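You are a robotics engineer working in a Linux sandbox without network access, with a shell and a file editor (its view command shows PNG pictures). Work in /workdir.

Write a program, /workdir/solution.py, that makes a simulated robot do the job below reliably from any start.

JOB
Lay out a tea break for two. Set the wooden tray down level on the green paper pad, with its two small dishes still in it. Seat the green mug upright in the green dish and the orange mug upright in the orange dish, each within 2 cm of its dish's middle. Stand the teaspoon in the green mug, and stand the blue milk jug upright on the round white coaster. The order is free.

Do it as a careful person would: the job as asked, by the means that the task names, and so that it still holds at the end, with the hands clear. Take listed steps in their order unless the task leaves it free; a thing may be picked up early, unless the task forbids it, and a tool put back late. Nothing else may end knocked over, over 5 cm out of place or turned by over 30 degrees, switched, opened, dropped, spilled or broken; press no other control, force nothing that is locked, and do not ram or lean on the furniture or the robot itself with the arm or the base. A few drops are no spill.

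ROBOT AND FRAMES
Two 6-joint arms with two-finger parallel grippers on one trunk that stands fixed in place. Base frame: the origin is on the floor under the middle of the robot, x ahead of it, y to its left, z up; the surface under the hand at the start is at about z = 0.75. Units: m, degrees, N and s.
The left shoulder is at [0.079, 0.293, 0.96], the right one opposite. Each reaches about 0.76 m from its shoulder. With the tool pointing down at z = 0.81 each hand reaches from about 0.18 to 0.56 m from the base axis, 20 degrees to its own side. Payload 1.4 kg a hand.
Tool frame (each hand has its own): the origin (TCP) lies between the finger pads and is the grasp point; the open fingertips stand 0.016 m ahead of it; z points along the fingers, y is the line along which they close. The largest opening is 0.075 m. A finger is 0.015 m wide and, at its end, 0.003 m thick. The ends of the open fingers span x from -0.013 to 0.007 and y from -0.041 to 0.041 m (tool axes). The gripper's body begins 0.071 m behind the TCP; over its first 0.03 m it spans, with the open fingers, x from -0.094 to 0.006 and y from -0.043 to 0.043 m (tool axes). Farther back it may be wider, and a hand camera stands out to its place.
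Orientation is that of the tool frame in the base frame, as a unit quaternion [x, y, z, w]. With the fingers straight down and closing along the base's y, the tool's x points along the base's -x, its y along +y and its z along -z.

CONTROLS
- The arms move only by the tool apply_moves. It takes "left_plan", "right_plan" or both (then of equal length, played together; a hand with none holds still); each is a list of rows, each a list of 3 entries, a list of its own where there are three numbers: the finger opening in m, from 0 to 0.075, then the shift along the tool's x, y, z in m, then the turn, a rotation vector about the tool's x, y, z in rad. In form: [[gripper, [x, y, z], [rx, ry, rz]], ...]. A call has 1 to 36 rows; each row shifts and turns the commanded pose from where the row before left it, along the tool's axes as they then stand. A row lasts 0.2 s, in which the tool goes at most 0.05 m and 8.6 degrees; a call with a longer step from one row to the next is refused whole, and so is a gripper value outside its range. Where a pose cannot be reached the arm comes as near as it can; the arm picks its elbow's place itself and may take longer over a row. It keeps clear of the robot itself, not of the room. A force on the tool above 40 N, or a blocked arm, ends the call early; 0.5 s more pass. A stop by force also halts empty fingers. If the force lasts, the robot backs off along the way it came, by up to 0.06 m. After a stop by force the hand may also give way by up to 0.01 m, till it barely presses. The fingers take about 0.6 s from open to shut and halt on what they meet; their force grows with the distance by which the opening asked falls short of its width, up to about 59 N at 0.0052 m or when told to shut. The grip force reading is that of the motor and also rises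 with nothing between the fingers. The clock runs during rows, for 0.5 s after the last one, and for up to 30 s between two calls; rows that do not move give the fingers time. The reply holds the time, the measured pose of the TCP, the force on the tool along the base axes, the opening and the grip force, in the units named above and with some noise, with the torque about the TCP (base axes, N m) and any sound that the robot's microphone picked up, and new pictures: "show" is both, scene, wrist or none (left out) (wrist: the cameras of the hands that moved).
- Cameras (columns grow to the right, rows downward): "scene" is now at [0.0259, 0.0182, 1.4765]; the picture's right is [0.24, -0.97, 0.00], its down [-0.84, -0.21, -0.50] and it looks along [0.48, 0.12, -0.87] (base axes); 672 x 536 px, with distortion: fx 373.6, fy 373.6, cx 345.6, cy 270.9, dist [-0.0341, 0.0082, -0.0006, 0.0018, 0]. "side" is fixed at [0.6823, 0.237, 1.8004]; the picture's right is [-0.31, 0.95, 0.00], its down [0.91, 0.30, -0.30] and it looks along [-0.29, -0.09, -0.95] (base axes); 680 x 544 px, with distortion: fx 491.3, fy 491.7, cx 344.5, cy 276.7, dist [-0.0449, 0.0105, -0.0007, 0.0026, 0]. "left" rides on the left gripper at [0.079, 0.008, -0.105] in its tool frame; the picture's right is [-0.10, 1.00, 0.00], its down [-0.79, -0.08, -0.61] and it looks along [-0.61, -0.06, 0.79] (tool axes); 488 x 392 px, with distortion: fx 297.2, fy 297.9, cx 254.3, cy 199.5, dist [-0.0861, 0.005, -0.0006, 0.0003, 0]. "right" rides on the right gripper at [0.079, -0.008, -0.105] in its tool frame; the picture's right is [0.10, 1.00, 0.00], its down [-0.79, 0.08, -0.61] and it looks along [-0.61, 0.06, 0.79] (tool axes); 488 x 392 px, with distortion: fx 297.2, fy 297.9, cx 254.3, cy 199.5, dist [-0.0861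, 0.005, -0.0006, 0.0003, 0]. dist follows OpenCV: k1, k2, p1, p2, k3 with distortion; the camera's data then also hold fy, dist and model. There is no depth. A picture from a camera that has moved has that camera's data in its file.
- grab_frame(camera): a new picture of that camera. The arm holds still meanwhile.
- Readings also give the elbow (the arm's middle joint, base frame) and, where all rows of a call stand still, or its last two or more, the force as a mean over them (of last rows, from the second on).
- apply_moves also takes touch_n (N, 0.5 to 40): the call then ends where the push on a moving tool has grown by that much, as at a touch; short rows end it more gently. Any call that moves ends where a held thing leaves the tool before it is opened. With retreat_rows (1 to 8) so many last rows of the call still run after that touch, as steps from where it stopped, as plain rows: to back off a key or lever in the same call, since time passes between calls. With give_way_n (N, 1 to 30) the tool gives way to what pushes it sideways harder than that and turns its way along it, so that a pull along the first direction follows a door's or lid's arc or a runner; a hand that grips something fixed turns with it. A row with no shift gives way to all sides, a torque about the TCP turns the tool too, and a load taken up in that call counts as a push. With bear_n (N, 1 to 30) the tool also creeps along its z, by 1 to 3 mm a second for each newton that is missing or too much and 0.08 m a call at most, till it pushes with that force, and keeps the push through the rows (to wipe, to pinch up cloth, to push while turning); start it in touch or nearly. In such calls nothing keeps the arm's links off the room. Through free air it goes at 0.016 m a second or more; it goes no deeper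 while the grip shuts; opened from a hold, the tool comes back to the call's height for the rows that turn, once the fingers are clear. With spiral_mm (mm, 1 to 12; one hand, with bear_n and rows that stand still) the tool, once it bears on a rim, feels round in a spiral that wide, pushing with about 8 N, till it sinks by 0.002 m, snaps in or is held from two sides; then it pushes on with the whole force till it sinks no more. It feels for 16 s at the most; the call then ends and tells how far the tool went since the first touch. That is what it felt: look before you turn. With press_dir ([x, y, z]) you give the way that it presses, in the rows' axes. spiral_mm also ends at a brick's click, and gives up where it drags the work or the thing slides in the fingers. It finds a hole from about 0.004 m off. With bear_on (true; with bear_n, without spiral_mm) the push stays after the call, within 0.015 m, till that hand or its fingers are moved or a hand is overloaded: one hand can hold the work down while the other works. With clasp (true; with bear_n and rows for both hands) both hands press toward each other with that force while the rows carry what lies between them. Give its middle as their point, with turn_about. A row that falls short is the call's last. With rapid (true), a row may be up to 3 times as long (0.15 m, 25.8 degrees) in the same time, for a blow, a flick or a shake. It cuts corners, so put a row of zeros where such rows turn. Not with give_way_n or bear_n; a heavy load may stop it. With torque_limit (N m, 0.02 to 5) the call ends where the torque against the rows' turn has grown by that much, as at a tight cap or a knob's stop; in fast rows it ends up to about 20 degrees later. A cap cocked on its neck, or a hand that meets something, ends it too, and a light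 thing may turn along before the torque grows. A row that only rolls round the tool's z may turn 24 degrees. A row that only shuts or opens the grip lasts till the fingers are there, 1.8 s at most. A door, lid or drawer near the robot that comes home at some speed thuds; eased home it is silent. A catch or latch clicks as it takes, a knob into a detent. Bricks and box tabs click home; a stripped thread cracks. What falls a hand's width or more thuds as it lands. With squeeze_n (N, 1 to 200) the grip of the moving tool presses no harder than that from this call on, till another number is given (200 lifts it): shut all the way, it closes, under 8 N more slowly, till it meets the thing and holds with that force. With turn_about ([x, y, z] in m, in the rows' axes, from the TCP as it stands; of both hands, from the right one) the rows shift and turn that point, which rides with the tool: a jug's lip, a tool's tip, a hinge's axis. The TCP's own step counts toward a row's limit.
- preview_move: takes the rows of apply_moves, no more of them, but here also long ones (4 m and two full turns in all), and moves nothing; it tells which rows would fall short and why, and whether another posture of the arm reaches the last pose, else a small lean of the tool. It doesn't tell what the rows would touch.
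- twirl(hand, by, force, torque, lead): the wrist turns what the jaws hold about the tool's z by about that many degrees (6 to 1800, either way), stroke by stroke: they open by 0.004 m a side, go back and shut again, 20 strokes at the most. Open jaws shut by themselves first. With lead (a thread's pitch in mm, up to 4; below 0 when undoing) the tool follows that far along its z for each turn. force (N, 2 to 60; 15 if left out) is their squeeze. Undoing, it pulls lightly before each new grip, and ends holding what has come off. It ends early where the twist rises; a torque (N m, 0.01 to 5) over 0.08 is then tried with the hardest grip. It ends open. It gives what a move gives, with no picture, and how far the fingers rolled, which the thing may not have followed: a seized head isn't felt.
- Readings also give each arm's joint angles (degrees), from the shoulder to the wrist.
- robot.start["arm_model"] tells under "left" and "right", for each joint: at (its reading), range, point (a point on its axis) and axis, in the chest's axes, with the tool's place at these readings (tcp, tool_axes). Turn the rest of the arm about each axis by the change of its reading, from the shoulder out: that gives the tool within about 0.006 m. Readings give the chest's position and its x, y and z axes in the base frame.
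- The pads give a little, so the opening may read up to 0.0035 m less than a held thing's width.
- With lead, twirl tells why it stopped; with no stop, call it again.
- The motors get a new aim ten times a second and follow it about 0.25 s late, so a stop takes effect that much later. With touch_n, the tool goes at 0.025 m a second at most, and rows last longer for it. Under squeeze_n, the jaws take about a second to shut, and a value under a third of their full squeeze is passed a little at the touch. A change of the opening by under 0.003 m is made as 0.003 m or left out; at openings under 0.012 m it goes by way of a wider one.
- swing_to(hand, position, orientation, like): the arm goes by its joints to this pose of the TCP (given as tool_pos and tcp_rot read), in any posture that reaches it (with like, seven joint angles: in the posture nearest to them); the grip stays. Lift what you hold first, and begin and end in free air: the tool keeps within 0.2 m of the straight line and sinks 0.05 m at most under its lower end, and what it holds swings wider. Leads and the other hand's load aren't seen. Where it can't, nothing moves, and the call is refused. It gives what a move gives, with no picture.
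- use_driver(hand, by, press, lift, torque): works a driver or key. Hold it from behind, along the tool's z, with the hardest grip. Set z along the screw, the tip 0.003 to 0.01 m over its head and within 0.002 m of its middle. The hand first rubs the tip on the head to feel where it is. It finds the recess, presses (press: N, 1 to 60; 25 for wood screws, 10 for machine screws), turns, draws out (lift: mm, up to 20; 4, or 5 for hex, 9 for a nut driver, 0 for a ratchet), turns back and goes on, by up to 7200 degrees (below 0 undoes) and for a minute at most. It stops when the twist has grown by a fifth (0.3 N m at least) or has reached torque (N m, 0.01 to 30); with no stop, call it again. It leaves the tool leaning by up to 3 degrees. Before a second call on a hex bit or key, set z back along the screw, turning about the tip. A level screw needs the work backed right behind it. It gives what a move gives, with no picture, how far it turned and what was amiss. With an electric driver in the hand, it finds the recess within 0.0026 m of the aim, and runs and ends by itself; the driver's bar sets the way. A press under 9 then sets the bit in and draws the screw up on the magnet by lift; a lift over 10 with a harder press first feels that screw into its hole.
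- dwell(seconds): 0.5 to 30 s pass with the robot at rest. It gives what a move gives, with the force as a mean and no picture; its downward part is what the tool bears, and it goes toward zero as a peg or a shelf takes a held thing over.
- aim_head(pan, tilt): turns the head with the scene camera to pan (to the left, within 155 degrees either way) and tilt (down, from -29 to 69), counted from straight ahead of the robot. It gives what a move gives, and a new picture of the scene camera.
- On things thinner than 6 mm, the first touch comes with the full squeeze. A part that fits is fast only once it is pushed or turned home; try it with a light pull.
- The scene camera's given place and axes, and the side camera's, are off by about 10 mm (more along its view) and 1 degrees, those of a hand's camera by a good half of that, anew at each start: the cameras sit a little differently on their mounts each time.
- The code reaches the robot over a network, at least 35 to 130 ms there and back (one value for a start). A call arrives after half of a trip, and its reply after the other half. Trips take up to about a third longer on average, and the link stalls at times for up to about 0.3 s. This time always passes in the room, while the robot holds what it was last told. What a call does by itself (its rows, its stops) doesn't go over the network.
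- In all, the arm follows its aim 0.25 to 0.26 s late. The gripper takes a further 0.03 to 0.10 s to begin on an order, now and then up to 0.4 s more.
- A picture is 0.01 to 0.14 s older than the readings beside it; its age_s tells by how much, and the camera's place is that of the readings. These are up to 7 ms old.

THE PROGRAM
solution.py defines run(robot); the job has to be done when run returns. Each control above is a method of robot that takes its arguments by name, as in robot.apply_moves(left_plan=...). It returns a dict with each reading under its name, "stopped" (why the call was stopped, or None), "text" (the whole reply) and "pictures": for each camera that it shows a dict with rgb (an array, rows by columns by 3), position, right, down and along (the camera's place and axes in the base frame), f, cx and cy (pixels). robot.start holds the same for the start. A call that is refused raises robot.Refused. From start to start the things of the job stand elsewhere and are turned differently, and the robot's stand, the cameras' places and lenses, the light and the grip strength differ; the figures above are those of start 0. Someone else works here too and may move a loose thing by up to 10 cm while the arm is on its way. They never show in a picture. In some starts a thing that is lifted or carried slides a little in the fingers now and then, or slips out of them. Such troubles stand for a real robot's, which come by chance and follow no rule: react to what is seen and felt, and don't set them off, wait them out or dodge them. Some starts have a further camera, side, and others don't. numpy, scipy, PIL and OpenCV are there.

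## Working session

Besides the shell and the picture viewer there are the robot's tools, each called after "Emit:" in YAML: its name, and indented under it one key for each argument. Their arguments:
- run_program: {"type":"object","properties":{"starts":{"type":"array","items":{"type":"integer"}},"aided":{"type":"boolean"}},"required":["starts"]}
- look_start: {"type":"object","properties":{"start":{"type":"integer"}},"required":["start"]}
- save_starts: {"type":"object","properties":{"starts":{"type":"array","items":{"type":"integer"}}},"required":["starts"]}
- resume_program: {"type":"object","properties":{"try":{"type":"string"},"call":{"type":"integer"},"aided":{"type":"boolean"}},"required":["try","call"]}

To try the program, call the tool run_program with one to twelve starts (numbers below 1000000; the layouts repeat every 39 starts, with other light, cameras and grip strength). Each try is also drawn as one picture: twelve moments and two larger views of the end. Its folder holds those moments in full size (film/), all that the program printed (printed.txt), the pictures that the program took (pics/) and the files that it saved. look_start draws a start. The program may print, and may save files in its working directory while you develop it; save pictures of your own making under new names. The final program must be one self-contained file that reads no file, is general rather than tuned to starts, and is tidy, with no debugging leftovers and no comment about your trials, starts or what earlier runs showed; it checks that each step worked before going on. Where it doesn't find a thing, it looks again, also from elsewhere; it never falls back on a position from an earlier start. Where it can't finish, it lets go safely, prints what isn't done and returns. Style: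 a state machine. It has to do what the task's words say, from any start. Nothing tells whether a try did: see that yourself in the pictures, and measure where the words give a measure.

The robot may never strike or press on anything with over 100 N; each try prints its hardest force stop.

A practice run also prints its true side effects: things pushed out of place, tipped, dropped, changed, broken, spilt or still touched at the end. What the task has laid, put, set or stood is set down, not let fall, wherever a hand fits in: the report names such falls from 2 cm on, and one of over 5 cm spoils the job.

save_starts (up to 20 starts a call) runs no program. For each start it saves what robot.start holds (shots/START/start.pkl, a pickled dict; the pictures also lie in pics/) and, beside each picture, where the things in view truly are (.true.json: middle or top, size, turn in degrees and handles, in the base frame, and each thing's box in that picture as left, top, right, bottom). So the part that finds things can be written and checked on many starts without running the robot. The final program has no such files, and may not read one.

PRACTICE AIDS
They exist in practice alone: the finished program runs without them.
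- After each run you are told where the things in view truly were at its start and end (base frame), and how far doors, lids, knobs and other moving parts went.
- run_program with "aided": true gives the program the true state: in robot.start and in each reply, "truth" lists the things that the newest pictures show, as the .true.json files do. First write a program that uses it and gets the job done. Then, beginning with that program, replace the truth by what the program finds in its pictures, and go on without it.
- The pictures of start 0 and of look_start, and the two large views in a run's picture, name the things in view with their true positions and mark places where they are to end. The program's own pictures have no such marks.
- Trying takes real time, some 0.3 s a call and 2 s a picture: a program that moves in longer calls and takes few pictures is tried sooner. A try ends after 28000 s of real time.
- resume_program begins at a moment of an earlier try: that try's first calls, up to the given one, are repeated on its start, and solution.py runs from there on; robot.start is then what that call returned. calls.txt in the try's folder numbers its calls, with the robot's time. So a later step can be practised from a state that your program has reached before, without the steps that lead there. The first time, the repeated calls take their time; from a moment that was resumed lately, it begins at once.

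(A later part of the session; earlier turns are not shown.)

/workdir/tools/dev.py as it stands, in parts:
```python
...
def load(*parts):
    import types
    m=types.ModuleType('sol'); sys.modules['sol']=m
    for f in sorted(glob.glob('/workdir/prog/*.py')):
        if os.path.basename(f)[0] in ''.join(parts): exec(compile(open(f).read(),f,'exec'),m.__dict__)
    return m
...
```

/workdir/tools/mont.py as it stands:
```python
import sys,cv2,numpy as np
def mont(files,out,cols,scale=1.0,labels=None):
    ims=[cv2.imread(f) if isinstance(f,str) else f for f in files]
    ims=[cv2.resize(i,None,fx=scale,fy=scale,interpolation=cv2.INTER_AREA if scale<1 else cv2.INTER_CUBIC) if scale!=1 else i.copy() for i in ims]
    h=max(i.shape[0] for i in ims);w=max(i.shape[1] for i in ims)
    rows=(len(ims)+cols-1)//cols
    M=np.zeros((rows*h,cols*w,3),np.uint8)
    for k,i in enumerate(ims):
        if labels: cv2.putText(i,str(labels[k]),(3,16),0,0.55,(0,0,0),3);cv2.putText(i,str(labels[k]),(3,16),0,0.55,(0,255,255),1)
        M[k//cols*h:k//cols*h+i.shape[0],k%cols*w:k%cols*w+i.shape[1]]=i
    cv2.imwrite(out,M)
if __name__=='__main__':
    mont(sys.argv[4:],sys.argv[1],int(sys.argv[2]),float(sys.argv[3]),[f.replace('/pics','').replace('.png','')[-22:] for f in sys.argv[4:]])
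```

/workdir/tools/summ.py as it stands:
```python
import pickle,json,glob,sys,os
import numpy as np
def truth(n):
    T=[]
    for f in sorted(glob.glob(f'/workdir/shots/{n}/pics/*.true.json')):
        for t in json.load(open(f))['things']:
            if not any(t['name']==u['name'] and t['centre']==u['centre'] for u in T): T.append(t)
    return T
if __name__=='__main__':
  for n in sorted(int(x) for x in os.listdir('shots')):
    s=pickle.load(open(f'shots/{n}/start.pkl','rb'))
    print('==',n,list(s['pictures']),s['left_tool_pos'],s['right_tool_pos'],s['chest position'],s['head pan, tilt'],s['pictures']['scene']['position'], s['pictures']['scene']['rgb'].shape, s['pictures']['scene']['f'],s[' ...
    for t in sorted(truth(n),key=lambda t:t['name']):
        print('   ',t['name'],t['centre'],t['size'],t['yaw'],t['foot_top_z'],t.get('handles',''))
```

Emit:
run_program:
  starts: [10,3,14]
  aided: true

```text
start 10: the program ran to its end; ended at 295 s after 201 calls; force stops 0; side effects: tea mug tipped; picture: runs/007_start10/film.png
truly, at the start (base frame, m): finished work tray middle [0.72, -0.05, 0.765], turned -90.0 degrees; paper pad middle [0.399, -0.057, 0.753], turned 22.0 degrees; mug middle [0.495, 0.339, 0.797], turned -90.0 degrees; clay trinket dish middle [0.705, -0.006, 0.764], turned -90.0 degrees; mug middle [0.438, -0.331, 0.797], turned -90.0 degrees; clay trinket dish middle [0.735, -0.094, 0.764], turned -90.0 degrees; teaspoon middle [0.642, -0.398, 0.757], turned -48.0 degrees; milk jug middle [0.668, 0.386, 0.8], turned 57.0 degrees; coaster blank middle [0.626, 0.201, 0.752], turned 70.0 degrees
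truly, at the end (base frame, m): finished work tray middle [0.4, -0.048, 0.772], turned -64.0 degrees; paper pad middle [0.399, -0.057, 0.753], turned 22.0 degrees; mug middle [0.414, 0.436, 0.781], turned -136.0 degrees; clay trinket dish middle [0.354, -0.018, 0.771], turned -60.0 degrees; mug middle [0.421, -0.106, 0.827], turned -60.0 degrees; clay trinket dish middle [0.42, -0.079, 0.771], turned -53.0 degrees; teaspoon middle [0.453, 0.478, 0.802], turned 46.0 degrees; milk jug middle [0.639, 0.2, 0.805], turned 6.0 degrees; coaster blank middle [0.626, 0.201, 0.752], turned 70.0 degrees
] aim- [1 1 6] gap27.4 [0.422, -0.106] y-60 t0 z0.780
126 jug    shut     t148 [660 372 833] aim- [ 1  2 -5] gap61.1 [0.667, 0.387] y57 t1 z0.749
129 jug    lifted   t151 [659 371 856] aim- [15  3 33] gap61.1 [0.665, 0.387] y57 t2 z0.769
132 jug    carried  t154 [628 206 865] aim- [12 -6 29] gap59.9 [0.636, 0.212] y8 t2 z0.780
138 jug    near     t158 [625 200 849] aim- [11 -1 11] gap59.9 [0.634, 0.202] y7 t2 z0.765
141 jug    down     t160 [630 199 837] aim- [7 1 2] gap59.9 [0.638, 0.202] y6 t2 z0.754
145 jug    opened   t162 [630 199 837] aim- [0 0 0] gap75.1 [0.639, 0.2] y6 t0 z0.755
147 jug    away     t165 [579 206 897] aim- [-3  1  4] gap75.1 [0.639, 0.2] y6 t0 z0.755
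162 spoon  shut     t184 [ 626 -360  774] aim- [-13  -4 -31] gap8.1 [0.672, -0.406] y-44 t5 z0.750
165 spoon  lifted   t187 [ 628 -359  808] aim- [-1 -1 -5] gap8.1 [0.67, -0.407] y-44 t4 z0.773
168 spoon  carried  t192 [ 293 -231  806] aim- [ 1 -1  2] gap8.1 [0.325, -0.295] y-56 t4 z0.778
173 spoon  near     t195 [ 290 -233  779] aim- [5 1 3] gap8.1 [0.323, -0.297] y-56 t3 z0.752
176 spoon  down     t197 [ 294 -232  770] aim- [ 3  2 -9] gap8.1 [0.327, -0.295] y-56 t2 z0.750
180 spoon  opened   t200 [ 288 -237  772] aim- [ 7  5 -2] gap28.1 [0.326, -0.295] y-56 t0 z0.750
182 spoon  away     t202 [ 270 -208  849] aim- [2 2 3] gap28.1 [0.326, -0.295] y-56 t0 z0.750
197 spoon  shut     t225 [ 296 -248  768] aim- [-4  3 -8] gap7.8 [0.323, -0.298] y-52 t5 z0.749
200 spoon  lifted   t228 [ 297 -249  810] aim- [ 1 -3 13] gap7.8 [0.322, -0.299] y-52 t5 z0.790
204 spoon  carried  t238 [428 443 970] aim- [ 0  2 -4] gap8.1 [0.426, 0.452] y-41 t83 z0.833
   STOPPED 207 stopped in row 9 (left hand): the held thing left the tool; the commanded pose is now the measured one
208 spoon  lost     t242 [429 448 886] aim- [0 0 0] gap0.0 [0.482, 0.577] y-42 t83 z0.740
226 spoon  shut     t268 [454 623 763] aim- [-1 -1 -2] gap8.1 [0.507, 0.604] y-32 t175 z0.747
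229 spoon  lifted   t271 [454 624 813] aim- [ 3  1 10] gap8.1 [0.507, 0.605] y-32 t175 z0.796
232 spoon  carried  t279 [427 445 960] aim- [-1 -1  6] gap8.1 [0.439, 0.457] y8 t84 z0.831
238 spoon  near     t284 [426 444 864] aim- [ -8  -2 -11] gap8.1 [0.447, 0.469] y39 t68 z0.745
241 spoon  down     t286 [428 444 847] aim- [-11  -2 -15] gap8.1 [0.455, 0.48] y48 t54 z0.745
245 spoon  opened   t289 [428 445 847] aim- [ 0 -1  0] gap28.1 [0.453, 0.478] y46 t50 z0.744
247 spoon  away     t292 [394 391 886] aim- [ 0 -3  4] gap28.1 [0.453, 0.478] y46 t50 z0.744

start 3: the program ran to its end; ended at 310 s after 206 calls; force stops 0; side effects: none; picture: runs/007_start3/film.png
truly, at the start (base frame, m): finished work tray middle [0.711, 0.0, 0.765], turned -90.0 degrees; paper pad middle [0.448, -0.005, 0.753], turned 166.0 degrees; mug middle [0.495, 0.354, 0.797], turned -90.0 degrees; clay trinket dish middle [0.696, 0.044, 0.764], turned -90.0 degrees; mug middle [0.436, -0.403, 0.797], turned -90.0 degrees; clay trinket dish middle [0.726, -0.044, 0.764], turned -90.0 degrees; teaspoon middle [0.584, -0.265, 0.757], turned -13.0 degrees; milk jug middle [0.632, 0.373, 0.8], turned -142.0 degrees; coaster blank middle [0.827, 0.272, 0.752], turned -100.0 degrees
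truly, at the end (base frame, m): finished work tray middle [0.449, 0.008, 0.772], turned -103.0 degrees; paper pad middle [0.448, -0.005, 0.753], turned 166.0 degrees; mug middle [0.416, 0.062, 0.828], turned 163.0 degrees; clay trinket dish middle [0.429, 0.058, 0.771], turned -105.0 degrees; mug middle [0.41, -0.034, 0.827], turned -90.0 degrees; clay trinket dish middle [0.407, -0.031, 0.771], turned -107.0 degrees; teaspoon middle [0.584, -0.265, 0.757], turned -13.0 degrees; milk jug middle [0.808, 0.257, 0.805], turned -155.0 degrees; coaster blank middle [0.827, 0.272, 0.752], turned -100.0 degrees
ded pose is now the measured one
127 orange lost     t167 [ 408 -401  885] aim- [0 0 0] gap0.0 [0.394, -0.44] y-102 t19 z0.733
142 orange shut     t185 [ 362 -390  836] aim- [-2  1 -2] gap6.5 [0.389, -0.427] y-112 t5 z0.746
144 orange lifted   t188 [ 359 -390  873] aim- [ 8 -1 11] gap3.6 [0.388, -0.415] y-101 t9 z0.754
   STOPPED 146 stopped in row 6 (right hand): the held thing left the tool; the commanded pose is now the measured one
147 orange lost     t190 [ 372 -295  889] aim- [0 0 0] gap0.0 [0.39, -0.345] y-93 t0 z0.750
162 orange shut     t209 [ 357 -338  837] aim- [-2  0 -3] gap6.6 [0.391, -0.347] y-97 t4 z0.747
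165 orange lifted   t211 [ 356 -338  879] aim- [ 9 -1 10] gap6.6 [0.39, -0.348] y-97 t4 z0.789
168 orange carried  t215 [374 -49 916] aim- [7 6 7] gap6.6 [0.408, -0.038] y-90 t6 z0.825
173 orange near     t218 [374 -48 878] aim- [5 7 4] gap6.6 [0.407, -0.037] y-90 t6 z0.787
176 orange down     t220 [374 -47 866] aim- [ 5  7 -2] gap6.6 [0.408, -0.037] y-90 t6 z0.775
180 orange opened   t222 [374 -48 866] aim- [0 0 0] gap26.5 [0.41, -0.034] y-90 t0 z0.780
182 orange away     t225 [374 -48 949] aim- [0 0 7] gap26.5 [0.41, -0.034] y-90 t0 z0.780
194 jug    shut     t241 [647 384 839] aim- [ 6 -4  1] gap61.5 [0.632, 0.372] y-142 t0 z0.750
198 jug    lifted   t245 [646 384 863] aim- [16 -1 45] gap61.5 [0.63, 0.372] y-142 t0 z0.771
201 jug    carried  t248 [820 270 890] aim- [10 -3 36] gap61.5 [0.807, 0.258] y-144 t2 z0.795
207 jug    near     t254 [821 272 846] aim- [ -5  -3 -27] gap61.5 [0.805, 0.258] y-144 t2 z0.754
210 jug    down     t256 [824 272 842] aim- [-17  -3 -67] gap61.4 [0.809, 0.258] y-144 t1 z0.755
214 jug    opened   t260 [822 273 841] aim- [ 2 -1  1] gap75.0 [0.81, 0.258] y-144 t0 z0.755
216 jug    away     t263 [748 276 851] aim- [ 5  2 20] gap75.0 [0.808, 0.257] y-155 t0 z0.755
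228 spoon  shut     t279 [ 531 -254  768] aim- [ 1 -1 -3] gap0.0 [0.584, -0.265] y-13 t0 z0.750
231 spoon  lifted   t281 [ 531 -253  809] aim- [ 4 -1  8] gap0.0 [0.584, -0.265] y-13 t0 z0.750
235 spoon  carried  t291 [ 428   44 1027] aim- [-1  0  0] gap0.0 [0.584, -0.265] y-13 t0 z0.750
241 spoon  near     t296 [427  46 925] aim- [ 1  1 -2] gap0.0 [0.584, -0.265] y-13 t0 z0.750
244 spoon  down     t298 [427  47 906] aim- [ 0 -1 -4] gap0.0 [0.584, -0.265] y-13 t0 z0.750
248 spoon  opened   t300 [426  47 906] aim- [ 1 -1  0] gap20.1 [0.584, -0.265] y-13 t0 z0.750
250 spoon  away     t303 [375  71 970] aim- [-1  0 -4] gap20.1 [0.584, -0.265] y-13 t0 z0.750

start 14: the program ran to its end; ended at 210 s after 142 calls; force stops 0; side effects: none; picture: runs/007_start14/film.png
truly, at the start (base frame, m): finished work tray middle [0.685, -0.1, 0.765], turned -90.0 degrees; paper pad middle [0.36, -0.066, 0.753], turned 103.0 degrees; mug middle [0.373, 0.153, 0.797], turned -90.0 degrees; clay trinket dish middle [0.67, -0.056, 0.764], turned -90.0 degrees; mug middle [0.498, -0.279, 0.797], turned -90.0 degrees; clay trinket dish middle [0.7, -0.144, 0.764], turned -90.0 degrees; teaspoon middle [0.643, -0.405, 0.757], turned -11.0 degrees; milk jug middle [0.593, 0.294, 0.8], turned 107.0 degrees; coaster blank middle [0.749, 0.267, 0.752], turned -6.0 degrees
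truly, at the end (base frame, m): finished work tray middle [0.361, -0.064, 0.772], turned -78.0 degrees; paper pad middle [0.349, -0.065, 0.753], turned 102.0 degrees; mug middle [0.315, -0.032, 0.827], turned -172.0 degrees; clay trinket dish middle [0.338, -0.027, 0.771], turned -81.0 degrees; mug middle [0.402, -0.108, 0.827], turned -15.0 degrees; clay trinket dish middle [0.382, -0.109, 0.771], turned -84.0 degrees; teaspoon middle [0.643, -0.405, 0.757], turned -11.0 degrees; milk jug middle [0.732, 0.274, 0.805], turned 168.0 degrees; coaster blank middle [0.749, 0.267, 0.752], turned -6.0 degrees
 [338 167 879] aim- [ 8 -2 11] gap7.5 [0.371, 0.147] y-101 t0 z0.791
 64 green  carried  t80 [320   5 915] aim- [ 5 -5  8] gap7.5 [0.315, -0.034] y-171 t1 z0.826
 69 green  near     t83 [320   5 878] aim- [ 5 -3  5] gap7.5 [0.314, -0.032] y-172 t1 z0.787
 72 green  down     t85 [321   5 869] aim- [ 4 -2 -4] gap7.5 [0.315, -0.033] y-172 t1 z0.779
 76 green  opened   t87 [321   5 869] aim- [0 0 0] gap27.5 [0.315, -0.032] y-172 t0 z0.780
 78 green  away     t90 [320   7 951] aim- [ 0 -1  8] gap27.5 [0.315, -0.032] y-172 t0 z0.780
 92 orange shut     t111 [ 463 -277  836] aim- [ 3 -1 -1] gap6.1 [0.498, -0.281] y-93 t2 z0.748
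 95 orange lifted   t113 [ 460 -279  877] aim- [14  1 16] gap6.1 [0.495, -0.281] y-93 t2 z0.788
 98 orange carried  t118 [ 389 -146  908] aim- [ 7  4 12] gap6.0 [0.403, -0.11] y-16 t0 z0.820
102 orange near     t120 [ 388 -146  878] aim- [5 4 2] gap6.0 [0.402, -0.11] y-15 t0 z0.790
105 orange down     t122 [ 389 -144  867] aim- [ 5  3 -7] gap6.0 [0.402, -0.108] y-15 t0 z0.780
109 orange opened   t124 [ 388 -144  867] aim- [0 0 0] gap25.8 [0.402, -0.108] y-15 t0 z0.780
111 orange away     t127 [ 374 -148  950] aim- [2 0 6] gap25.8 [0.402, -0.108] y-15 t0 z0.780
123 jug    shut     t143 [597 276 831] aim- [-1  0 -7] gap61.0 [0.592, 0.294] y107 t1 z0.750
126 jug    lifted   t146 [597 277 857] aim- [ 9 -3 25] gap60.9 [0.592, 0.296] y107 t2 z0.773
129 jug    carried  t150 [750 266 884] aim- [10 -2 17] gap60.9 [0.731, 0.271] y167 t2 z0.799
134 jug    near     t153 [749 266 847] aim- [10  0 16] gap60.9 [0.729, 0.272] y167 t1 z0.764
137 jug    down     t155 [750 268 837] aim- [9 0 8] gap60.9 [0.731, 0.273] y168 t1 z0.754
141 jug    opened   t158 [750 268 837] aim- [ 0 -1  0] gap74.8 [0.732, 0.274] y168 t0 z0.755
143 jug    away     t160 [693 270 888] aim- [0 0 9] gap74.8 [0.732, 0.274] y168 t0 z0.755
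155 spoon  shut     t176 [ 590 -394  768] aim- [ 3 -1 -4] gap0.0 [0.643, -0.405] y-11 t0 z0.750
158 spoon  lifted   t179 [ 591 -394  809] aim- [ 4 -1 11] gap0.0 [0.643, -0.405] y-11 t0 z0.750
162 spoon  carried  t190 [ 339  -33 1032] aim- [ 1  0 -4] gap0.0 [0.643, -0.405] y-11 t0 z0.750
168 spoon  near     t196 [339 -35 924] aim- [ 4  0 -1] gap0.0 [0.643, -0.405] y-11 t0 z0.750
171 spoon  down     t198 [341 -30 909] aim- [ 3 -2 -4] gap0.0 [0.643, -0.405] y-11 t0 z0.750
175 spoon  opened   t200 [340 -30 910] aim- [1 0 0] gap20.1 [0.643, -0.405] y-11 t0 z0.750
177 spoon  away     t203 [294  -4 974] aim- [-1  1  1] gap20.1 [0.643, -0.405] y-11 t0 z0.750
```

```bash
cd /workdir; head -32 runs/007_start10/printed.txt | cut -c1-130; echo; head -42 runs/007_start3/printed.txt | cut -c1-130 | grep -v -e near -e opened -e away; echo;  head -9 runs/007_start14/printed.txt | cut -c1-130
```

```text
 15 tray   pinched  t25 [636 -56 778] aim- [-15  -8 -27] gap13.3 [0.718, -0.05] y-90 t0 z0.750
 19 tray   raised   t30 [635 -57 792] aim- [15  9 21] gap10.4 [0.713, -0.044] y-85 t4 z0.758
 21 tray   drawn    t35 [565 -59 784] aim- [ 5  7 20] gap5.9 [0.646, -0.047] y-86 t1 z0.750
 25 tray   shut     t38 [562 -60 786] aim- [ 9  8 18] gap5.6 [0.642, -0.047] y-86 t1 z0.750
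 28 tray   lifted   t40 [566 -59 805] aim- [ 9  5 10] gap5.6 [0.638, -0.045] y-85 t2 z0.762
 31 tray   carried  t45 [333 -94 803] aim- [ 7 11 12] gap5.6 [0.402, -0.052] y-65 t3 z0.764
 37 tray   near     t49 [324 -95 793] aim- [9 7 7] gap5.6 [0.393, -0.052] y-64 t2 z0.758
 40 tray   down     t51 [331 -92 785] aim- [ 4  4 -4] gap5.6 [0.4, -0.048] y-64 t1 z0.757
 44 tray   opened   t53 [331 -93 785] aim- [0 1 0] gap25.5 [0.4, -0.048] y-64 t0 z0.757
 46 tray   away     t56 [ 339 -128  860] aim- [4 2 6] gap25.5 [0.4, -0.048] y-64 t0 z0.757
 61 green  shut     t79 [438 378 821] aim- [-1  2  2] gap0.0 [0.417, 0.439] y-134 t89 z0.719
 64 green  lifted   t82 [431 380 880] aim- [-1  2  2] gap0.0 [0.417, 0.439] y-134 t89 z0.719
 67 green  carried  t86 [363  22 913] aim- [ 1 -3 -1] gap0.0 [0.438, -0.331] y-90 t0 z0.750
 73 green  near     t91 [362  19 876] aim- [ 2  0 -1] gap0.0 [0.438, -0.331] y-90 t0 z0.750
 76 green  down     t93 [365  16 864] aim- [ 0  2 -7] gap0.0 [0.438, -0.331] y-90 t0 z0.750
 80 green  opened   t95 [364  17 862] aim- [ 1 -1  1] gap20.0 [0.438, -0.331] y-90 t0 z0.750
 82 green  away     t98 [352  23 944] aim- [ 1 -2  8] gap20.0 [0.438, -0.331] y-90 t0 z0.750
 94 orange shut     t115 [ 403 -309  836] aim- [-3  2 -1] gap7.8 [0.437, -0.329] y-86 t0 z0.750
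 97 orange lifted   t118 [ 405 -310  879] aim- [ 9  3 12] gap7.4 [0.436, -0.33] y-87 t4 z0.786
100 orange carried  t121 [385 -89 917] aim- [5 3 6] gap7.4 [0.424, -0.103] y-61 t3 z0.823
105 orange near     t124 [384 -92 878] aim- [4 3 2] gap7.4 [0.421, -0.106] y-60 t5 z0.783
108 orange down     t126 [386 -92 872] aim- [  2   3 -10] gap7.4 [0.423, -0.105] y-60 t4 z0.779
112 orange opened   t129 [385 -92 872] aim- [1 1 0] gap27.4 [0.422, -0.106] y-60 t0 z0.780
114 orange away     t132 [384 -94 956] aim- [1 1 6] gap27.4 [0.422, -0.106] y-60 t0 z0.780
126 jug    shut     t148 [660 372 833] aim- [ 1  2 -5] gap61.1 [0.667, 0.387] y57 t1 z0.749
129 jug    lifted   t151 [659 371 856] aim- [15  3 33] gap61.1 [0.665, 0.387] y57 t2 z0.769
132 jug    carried  t154 [628 206 865] aim- [12 -6 29] gap59.9 [0.636, 0.212] y8 t2 z0.780
138 jug    near     t158 [625 200 849] aim- [11 -1 11] gap59.9 [0.634, 0.202] y7 t2 z0.765
141 jug    down     t160 [630 199 837] aim- [7 1 2] gap59.9 [0.638, 0.202] y6 t2 z0.754
145 jug    opened   t162 [630 199 837] aim- [0 0 0] gap75.1 [0.639, 0.2] y6 t0 z0.755
147 jug    away     t165 [579 206 897] aim- [-3  1  4] gap75.1 [0.639, 0.2] y6 t0 z0.755
162 spoon  shut     t184 [ 626 -360  774] aim- [-13  -4 -31] gap8.1 [0.672, -0.406] y-44 t5 z0.750

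 13 tray   pinched  t24 [624  -8 772] aim- [ 0  1 -5] gap6.1 [0.703, 0.001] y-90 t20 z0.750
   STOPPED 16 stopped in row 2 (right hand): the held thing left the tool; the commanded pose is now the measured one
 17 tray   lost     t28 [638  -2 815] aim- [0 0 0] gap0.0 [0.702, -0.003] y-91 t0 z0.750
 31 tray   pinched  t54 [621 -11 774] aim- [-5  0 -8] gap9.2 [0.702, -0.003] y-91 t0 z0.750
   STOPPED 34 stopped in row 1 (right hand): the held thing left the tool; the commanded pose is now the measured one
 35 tray   lost     t59 [637  -5 819] aim- [0 0 0] gap0.0 [0.701, -0.005] y-91 t0 z0.750
 49 tray   pinched  t85 [619 -12 774] aim- [-1 -1 -5] gap8.0 [0.7, -0.005] y-91 t4 z0.750
 53 tray   raised   t90 [618 -12 792] aim- [20  9 42] gap7.1 [0.699, -0.005] y-91 t9 z0.769
 55 tray   drawn    t93 [563 -14 797] aim- [14 10 29] gap7.1 [0.643, -0.004] y-90 t4 z0.757
 59 tray   shut     t96 [563 -14 798] aim- [14  9 29] gap7.1 [0.643, -0.004] y-90 t4 z0.757
 62 tray   lifted   t98 [565 -12 804] aim- [12  5 11] gap7.0 [0.641, -0.002] y-89 t4 z0.763
 65 tray   carried  t103 [368   3 797] aim- [12 11 20] gap6.6 [0.447, 0.003] y-102 t4 z0.757
 74 tray   down     t108 [370   9 782] aim- [9 5 4] gap6.1 [0.449, 0.008] y-103 t0 z0.757
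 92 green  shut     t129 [457 370 835] aim- [-1  0 -2] gap6.5 [0.499, 0.36] y-82 t3 z0.750
 95 green  lifted   t132 [457 370 877] aim- [11  2 19] gap6.5 [0.498, 0.36] y-82 t2 z0.791
 98 green  carried  t138 [443  96 915] aim- [ 3 -7 10] gap6.5 [0.419, 0.064] y164 t1 z0.828
106 green  down     t143 [442  92 866] aim- [ 2 -4  1] gap6.5 [0.416, 0.061] y163 t0 z0.780
124 orange shut     t163 [ 403 -401  835] aim- [-5 -1 -1] gap6.5 [0.435, -0.408] y-96 t3 z0.748
   STOPPED 126 stopped in row 1 (right hand): the held thing left the tool; the commanded pose is now the measured one
127 orange lost     t167 [ 408 -401  885] aim- [0 0 0] gap0.0 [0.394, -0.44] y-102 t19 z0.733
142 orange shut     t185 [ 362 -390  836] aim- [-2  1 -2] gap6.5 [0.389, -0.427] y-112 t5 z0.746
144 orange lifted   t188 [ 359 -390  873] aim- [ 8 -1 11] gap3.6 [0.388, -0.415] y-101 t9 z0.754
   STOPPED 146 stopped in row 6 (right hand): the held thing left the tool; the commanded pose is now the measured one
147 orange lost     t190 [ 372 -295  889] aim- [0 0 0] gap0.0 [0.39, -0.345] y-93 t0 z0.750
162 orange shut     t209 [ 357 -338  837] aim- [-2  0 -3] gap6.6 [0.391, -0.347] y-97 t4 z0.747
165 orange lifted   t211 [ 356 -338  879] aim- [ 9 -1 10] gap6.6 [0.39, -0.348] y-97 t4 z0.789
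168 orange carried  t215 [374 -49 916] aim- [7 6 7] gap6.6 [0.408, -0.038] y-90 t6 z0.825
176 orange down     t220 [374 -47 866] aim- [ 5  7 -2] gap6.6 [0.408, -0.037] y-90 t6 z0.775
194 jug    shut     t241 [647 384 839] aim- [ 6 -4  1] gap61.5 [0.632, 0.372] y-142 t0 z0.750
198 jug    lifted   t245 [646 384 863] aim- [16 -1 45] gap61.5 [0.63, 0.372] y-142 t0 z0.771
201 jug    carried  t248 [820 270 890] aim- [10 -3 36] gap61.5 [0.807, 0.258] y-144 t2 z0.795
210 jug    down     t256 [824 272 842] aim- [-17  -3 -67] gap61.4 [0.809, 0.258] y-144 t1 z0.755

 15 tray   pinched  t25 [ 599 -104  775] aim- [1 1 3] gap8.0 [0.679, -0.1] y-90 t7 z0.750
 19 tray   raised   t29 [ 598 -104  794] aim- [19  6 32] gap8.2 [0.677, -0.099] y-90 t6 z0.766
 21 tray   drawn    t32 [548 -98 805] aim- [13  6 17] gap8.2 [0.626, -0.094] y-90 t4 z0.763
 25 tray   shut     t35 [547 -98 806] aim- [13  5 17] gap5.6 [0.627, -0.095] y-91 t4 z0.775
 28 tray   lifted   t37 [547 -96 802] aim- [12  2 10] gap5.6 [0.626, -0.094] y-91 t3 z0.772
 31 tray   carried  t43 [277 -90 803] aim- [11  5  8] gap5.4 [0.356, -0.066] y-78 t3 z0.765
 37 tray   near     t46 [279 -89 795] aim- [15  6  6] gap5.4 [0.358, -0.065] y-78 t3 z0.758
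 40 tray   down     t48 [282 -88 790] aim- [14  6 -8] gap5.4 [0.36, -0.064] y-78 t2 z0.757
 44 tray   opened   t51 [281 -88 790] aim- [1 0 0] gap25.5 [0.361, -0.064] y-78 t0 z0.757
```

View /workdir/runs/007_start10/film.png

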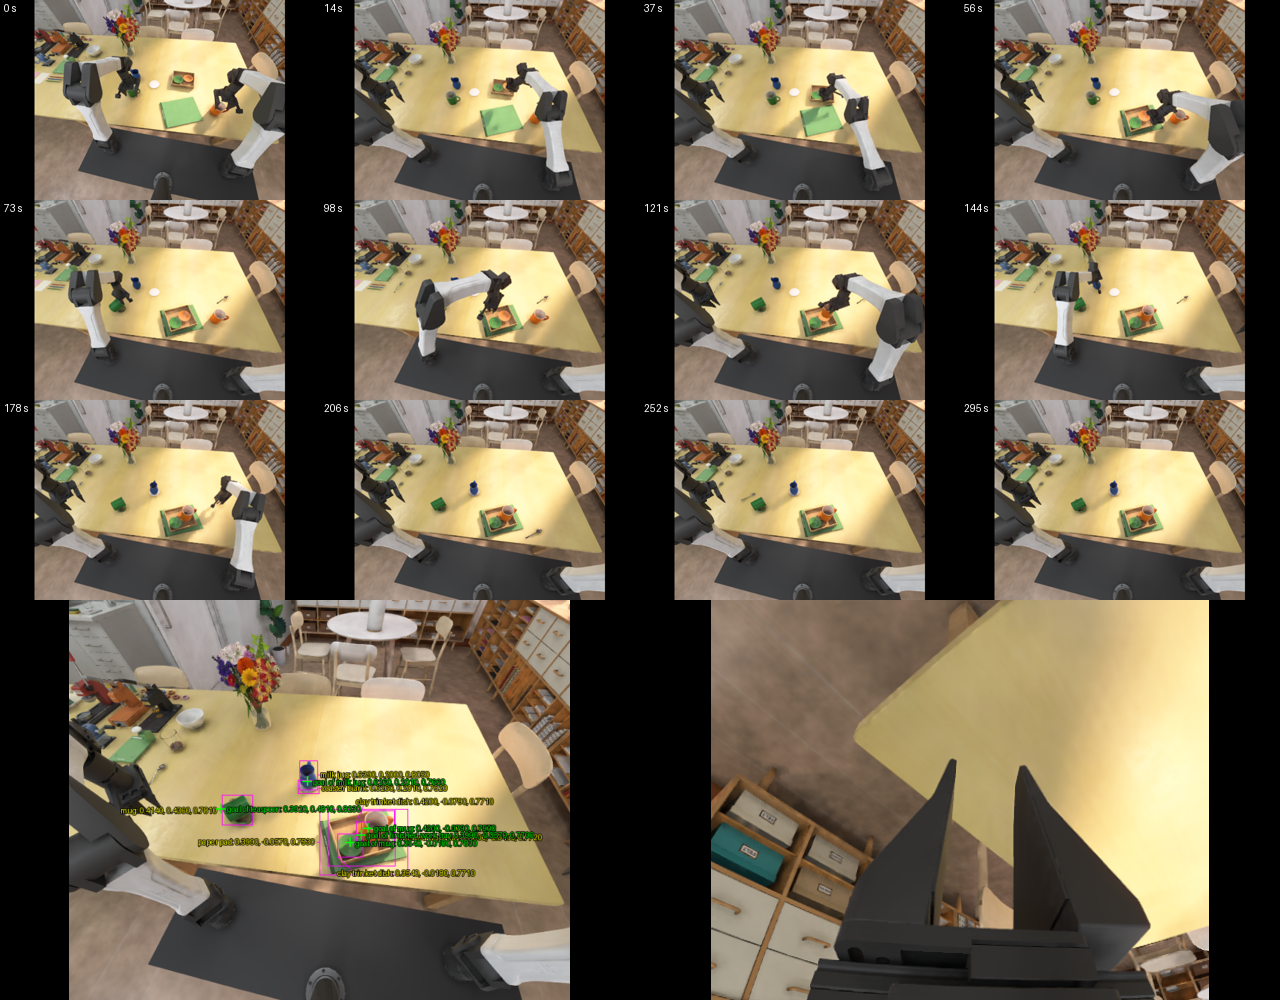

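```bash
cd /workdir && cat > tools/track.py <<'E'
from dev import *
run,key,a,b=sys.argv[1],sys.argv[2],int(sys.argv[3]),int(sys.argv[4])
LOG=pickle.load(open(f'runs/{run}/log.pkl','rb')); ims=[];lab=[]
for i,e in enumerate(LOG):
    if not a<=i<=b or 'reply' not in e: continue
    r=e['reply']; side='left' if 'left_plan' in e.get('args',{}) else 'right'
    c=['%s y%d t%d z%.3f'%(t['centre'][:2],t['yaw'],t['tilt'],t['foot_top_z'][0]) for t in r.get('truth',[]) if key in t['name']]
    print(i,e['call'][:5],r.get('t',''),r.get(side+'_tool_pos',''),r.get(side+'_finger_gap',''),r.get(side+'_gripper_force',''),*c)
    for k,p in r.get('pictures',{}).items(): ims.append(p['rgb'][...,::-1].copy()); lab.append(f'{i} {k}')
if ims: mont([cv2.resize(i,(488,392)) for i in ims],'out/m1.png',min(4,len(ims)),.8,lab)
E
python3 tools/track.py 007_start10 mug 48 61; python3 tools/track.py 007_start3 tray 10 35 | head -9;  python3 tools/track.py 007_start3 mug 118 126;  python3 tools/track.py 007_start3 spoon 220 229
```

```text
48 apply 62.0 [0.2508, -0.5193, 1.0199] 0.0255 0.1 [0.495, 0.339] y-90 t0 z0.750 [0.438, -0.331] y-90 t0 z0.750
49 grab_     [0.495, 0.339] y-90 t0 z0.750 [0.438, -0.331] y-90 t0 z0.750
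50 apply 64.7 [0.4523, 0.3618, 0.944] 0.04 0.1 [0.495, 0.339] y-90 t0 z0.750 [0.438, -0.331] y-90 t0 z0.750
51 grab_     [0.495, 0.339] y-90 t0 z0.750 [0.438, -0.331] y-90 t0 z0.750
52 apply 67.2 [0.46, 0.3661, 0.8789] 0.04 0.1 [0.436, 0.405] y-90 t0 z0.750 [0.438, -0.331] y-90 t0 z0.750
53 grab_     [0.436, 0.405] y-90 t0 z0.750 [0.438, -0.331] y-90 t0 z0.750
54 apply 69.2 [0.4616, 0.367, 0.8579] 0.04 0.1 [0.437, 0.403] y-90 t2 z0.748 [0.438, -0.331] y-90 t0 z0.750
55 apply 70.2 [0.4657, 0.3656, 0.8569] 0.04 0.2 [0.439, 0.402] y-90 t5 z0.746 [0.438, -0.331] y-90 t0 z0.750
56 apply 71.2 [0.4745, 0.3795, 0.806] 0.04 0.1 [0.422, 0.432] y-104 t63 z0.708 [0.438, -0.331] y-90 t0 z0.750
57 apply 73.2 [0.4394, 0.3769, 0.8189] 0.04 0.0 [0.405, 0.439] y-114 t66 z0.708 [0.438, -0.331] y-90 t0 z0.750
58 grab_     [0.405, 0.439] y-114 t66 z0.708 [0.438, -0.331] y-90 t0 z0.750
59 apply 77.6 [0.4382, 0.3782, 0.8212] 0.0 42.3 [0.417, 0.439] y-134 t89 z0.719 [0.438, -0.331] y-90 t0 z0.750
60 apply 78.6 [0.4382, 0.3783, 0.8212] 0.0 42.5 [0.417, 0.439] y-134 t89 z0.719 [0.438, -0.331] y-90 t0 z0.750
10 apply 19.9 [0.6253, -0.009, 0.7728] 0.036 0.1 [0.711, 0.0] y-90 t0 z0.750
11 grab_     [0.711, 0.0] y-90 t0 z0.750
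12 apply 23.5 [0.6242, -0.0077, 0.7718] 0.0061 11.5 [0.703, 0.001] y-90 t20 z0.750
14 apply 26.1 [0.616, -0.0114, 0.7765] 0.0094 9.5 [0.695, -0.004] y-90 t0 z0.750
15 apply 27.1 [0.6185, -0.0103, 0.7801] 0.0095 10.9 [0.697, -0.003] y-90 t1 z0.750
16 apply 28.5 [0.6381, -0.0023, 0.8152] 0.0 0.2 [0.702, -0.003] y-91 t0 z0.750
18 grab_     [0.702, -0.003] y-91 t0 z0.750
19 apply 30.0 [0.6389, -0.0019, 0.8169] 0.036 0.1 [0.702, -0.003] y-91 t0 z0.750
20 apply 32.7 [0.6289, -0.0173, 0.9097] 0.036 0.0 [0.702, -0.003] y-91 t0 z0.750
118 apply 156.9 [0.4024, -0.3921, 0.8751] 0.0401 0.0 [0.416, 0.061] y163 t0 z0.780 [0.436, -0.403] y-90 t0 z0.750
119 grab_     [0.416, 0.061] y163 t0 z0.780 [0.436, -0.403] y-90 t0 z0.750
120 apply 158.8 [0.4018, -0.3992, 0.8368] 0.0401 0.0 [0.416, 0.061] y163 t0 z0.780 [0.436, -0.403] y-90 t0 z0.750
121 grab_     [0.416, 0.061] y163 t0 z0.780 [0.436, -0.403] y-90 t0 z0.750
122 apply 162.2 [0.4034, -0.4009, 0.8352] 0.0065 21.9 [0.416, 0.061] y163 t0 z0.780 [0.435, -0.408] y-96 t3 z0.748
123 apply 163.2 [0.4034, -0.4008, 0.8351] 0.0065 31.0 [0.416, 0.061] y163 t0 z0.780 [0.435, -0.408] y-96 t3 z0.748
125 apply 165.1 [0.4011, -0.3999, 0.8698] 0.0065 29.7 [0.416, 0.061] y163 t0 z0.780 [0.431, -0.407] y-96 t2 z0.781
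126 apply 166.8 [0.4084, -0.4013, 0.8853] 0.0 17.7 [0.416, 0.061] y163 t0 z0.780 [0.394, -0.44] y-102 t19 z0.733
220 apply 270.4 [0.49, -0.2446, 0.8642] 0.0337 0.0 [0.584, -0.265] y-13 t0 z0.750
221 grab_     [0.584, -0.265] y-13 t0 z0.750
222 apply 272.8 [0.5118, -0.2467, 0.8004] 0.0337 0.1 [0.584, -0.265] y-13 t0 z0.750
223 grab_     [0.584, -0.265] y-13 t0 z0.750
224 apply 274.6 [0.5284, -0.2533, 0.7675] 0.0337 0.0 [0.584, -0.265] y-13 t0 z0.750
225 grab_     [0.584, -0.265] y-13 t0 z0.750
226 apply 277.9 [0.531, -0.2538, 0.7683] 0.0 22.4 [0.584, -0.265] y-13 t0 z0.750
227 apply 278.8 [0.531, -0.2538, 0.7682] 0.0 22.0 [0.584, -0.265] y-13 t0 z0.750
229 apply 280.6 [0.5281, -0.253, 0.8002] 0.0 22.2 [0.584, -0.265] y-13 t0 z0.750
```

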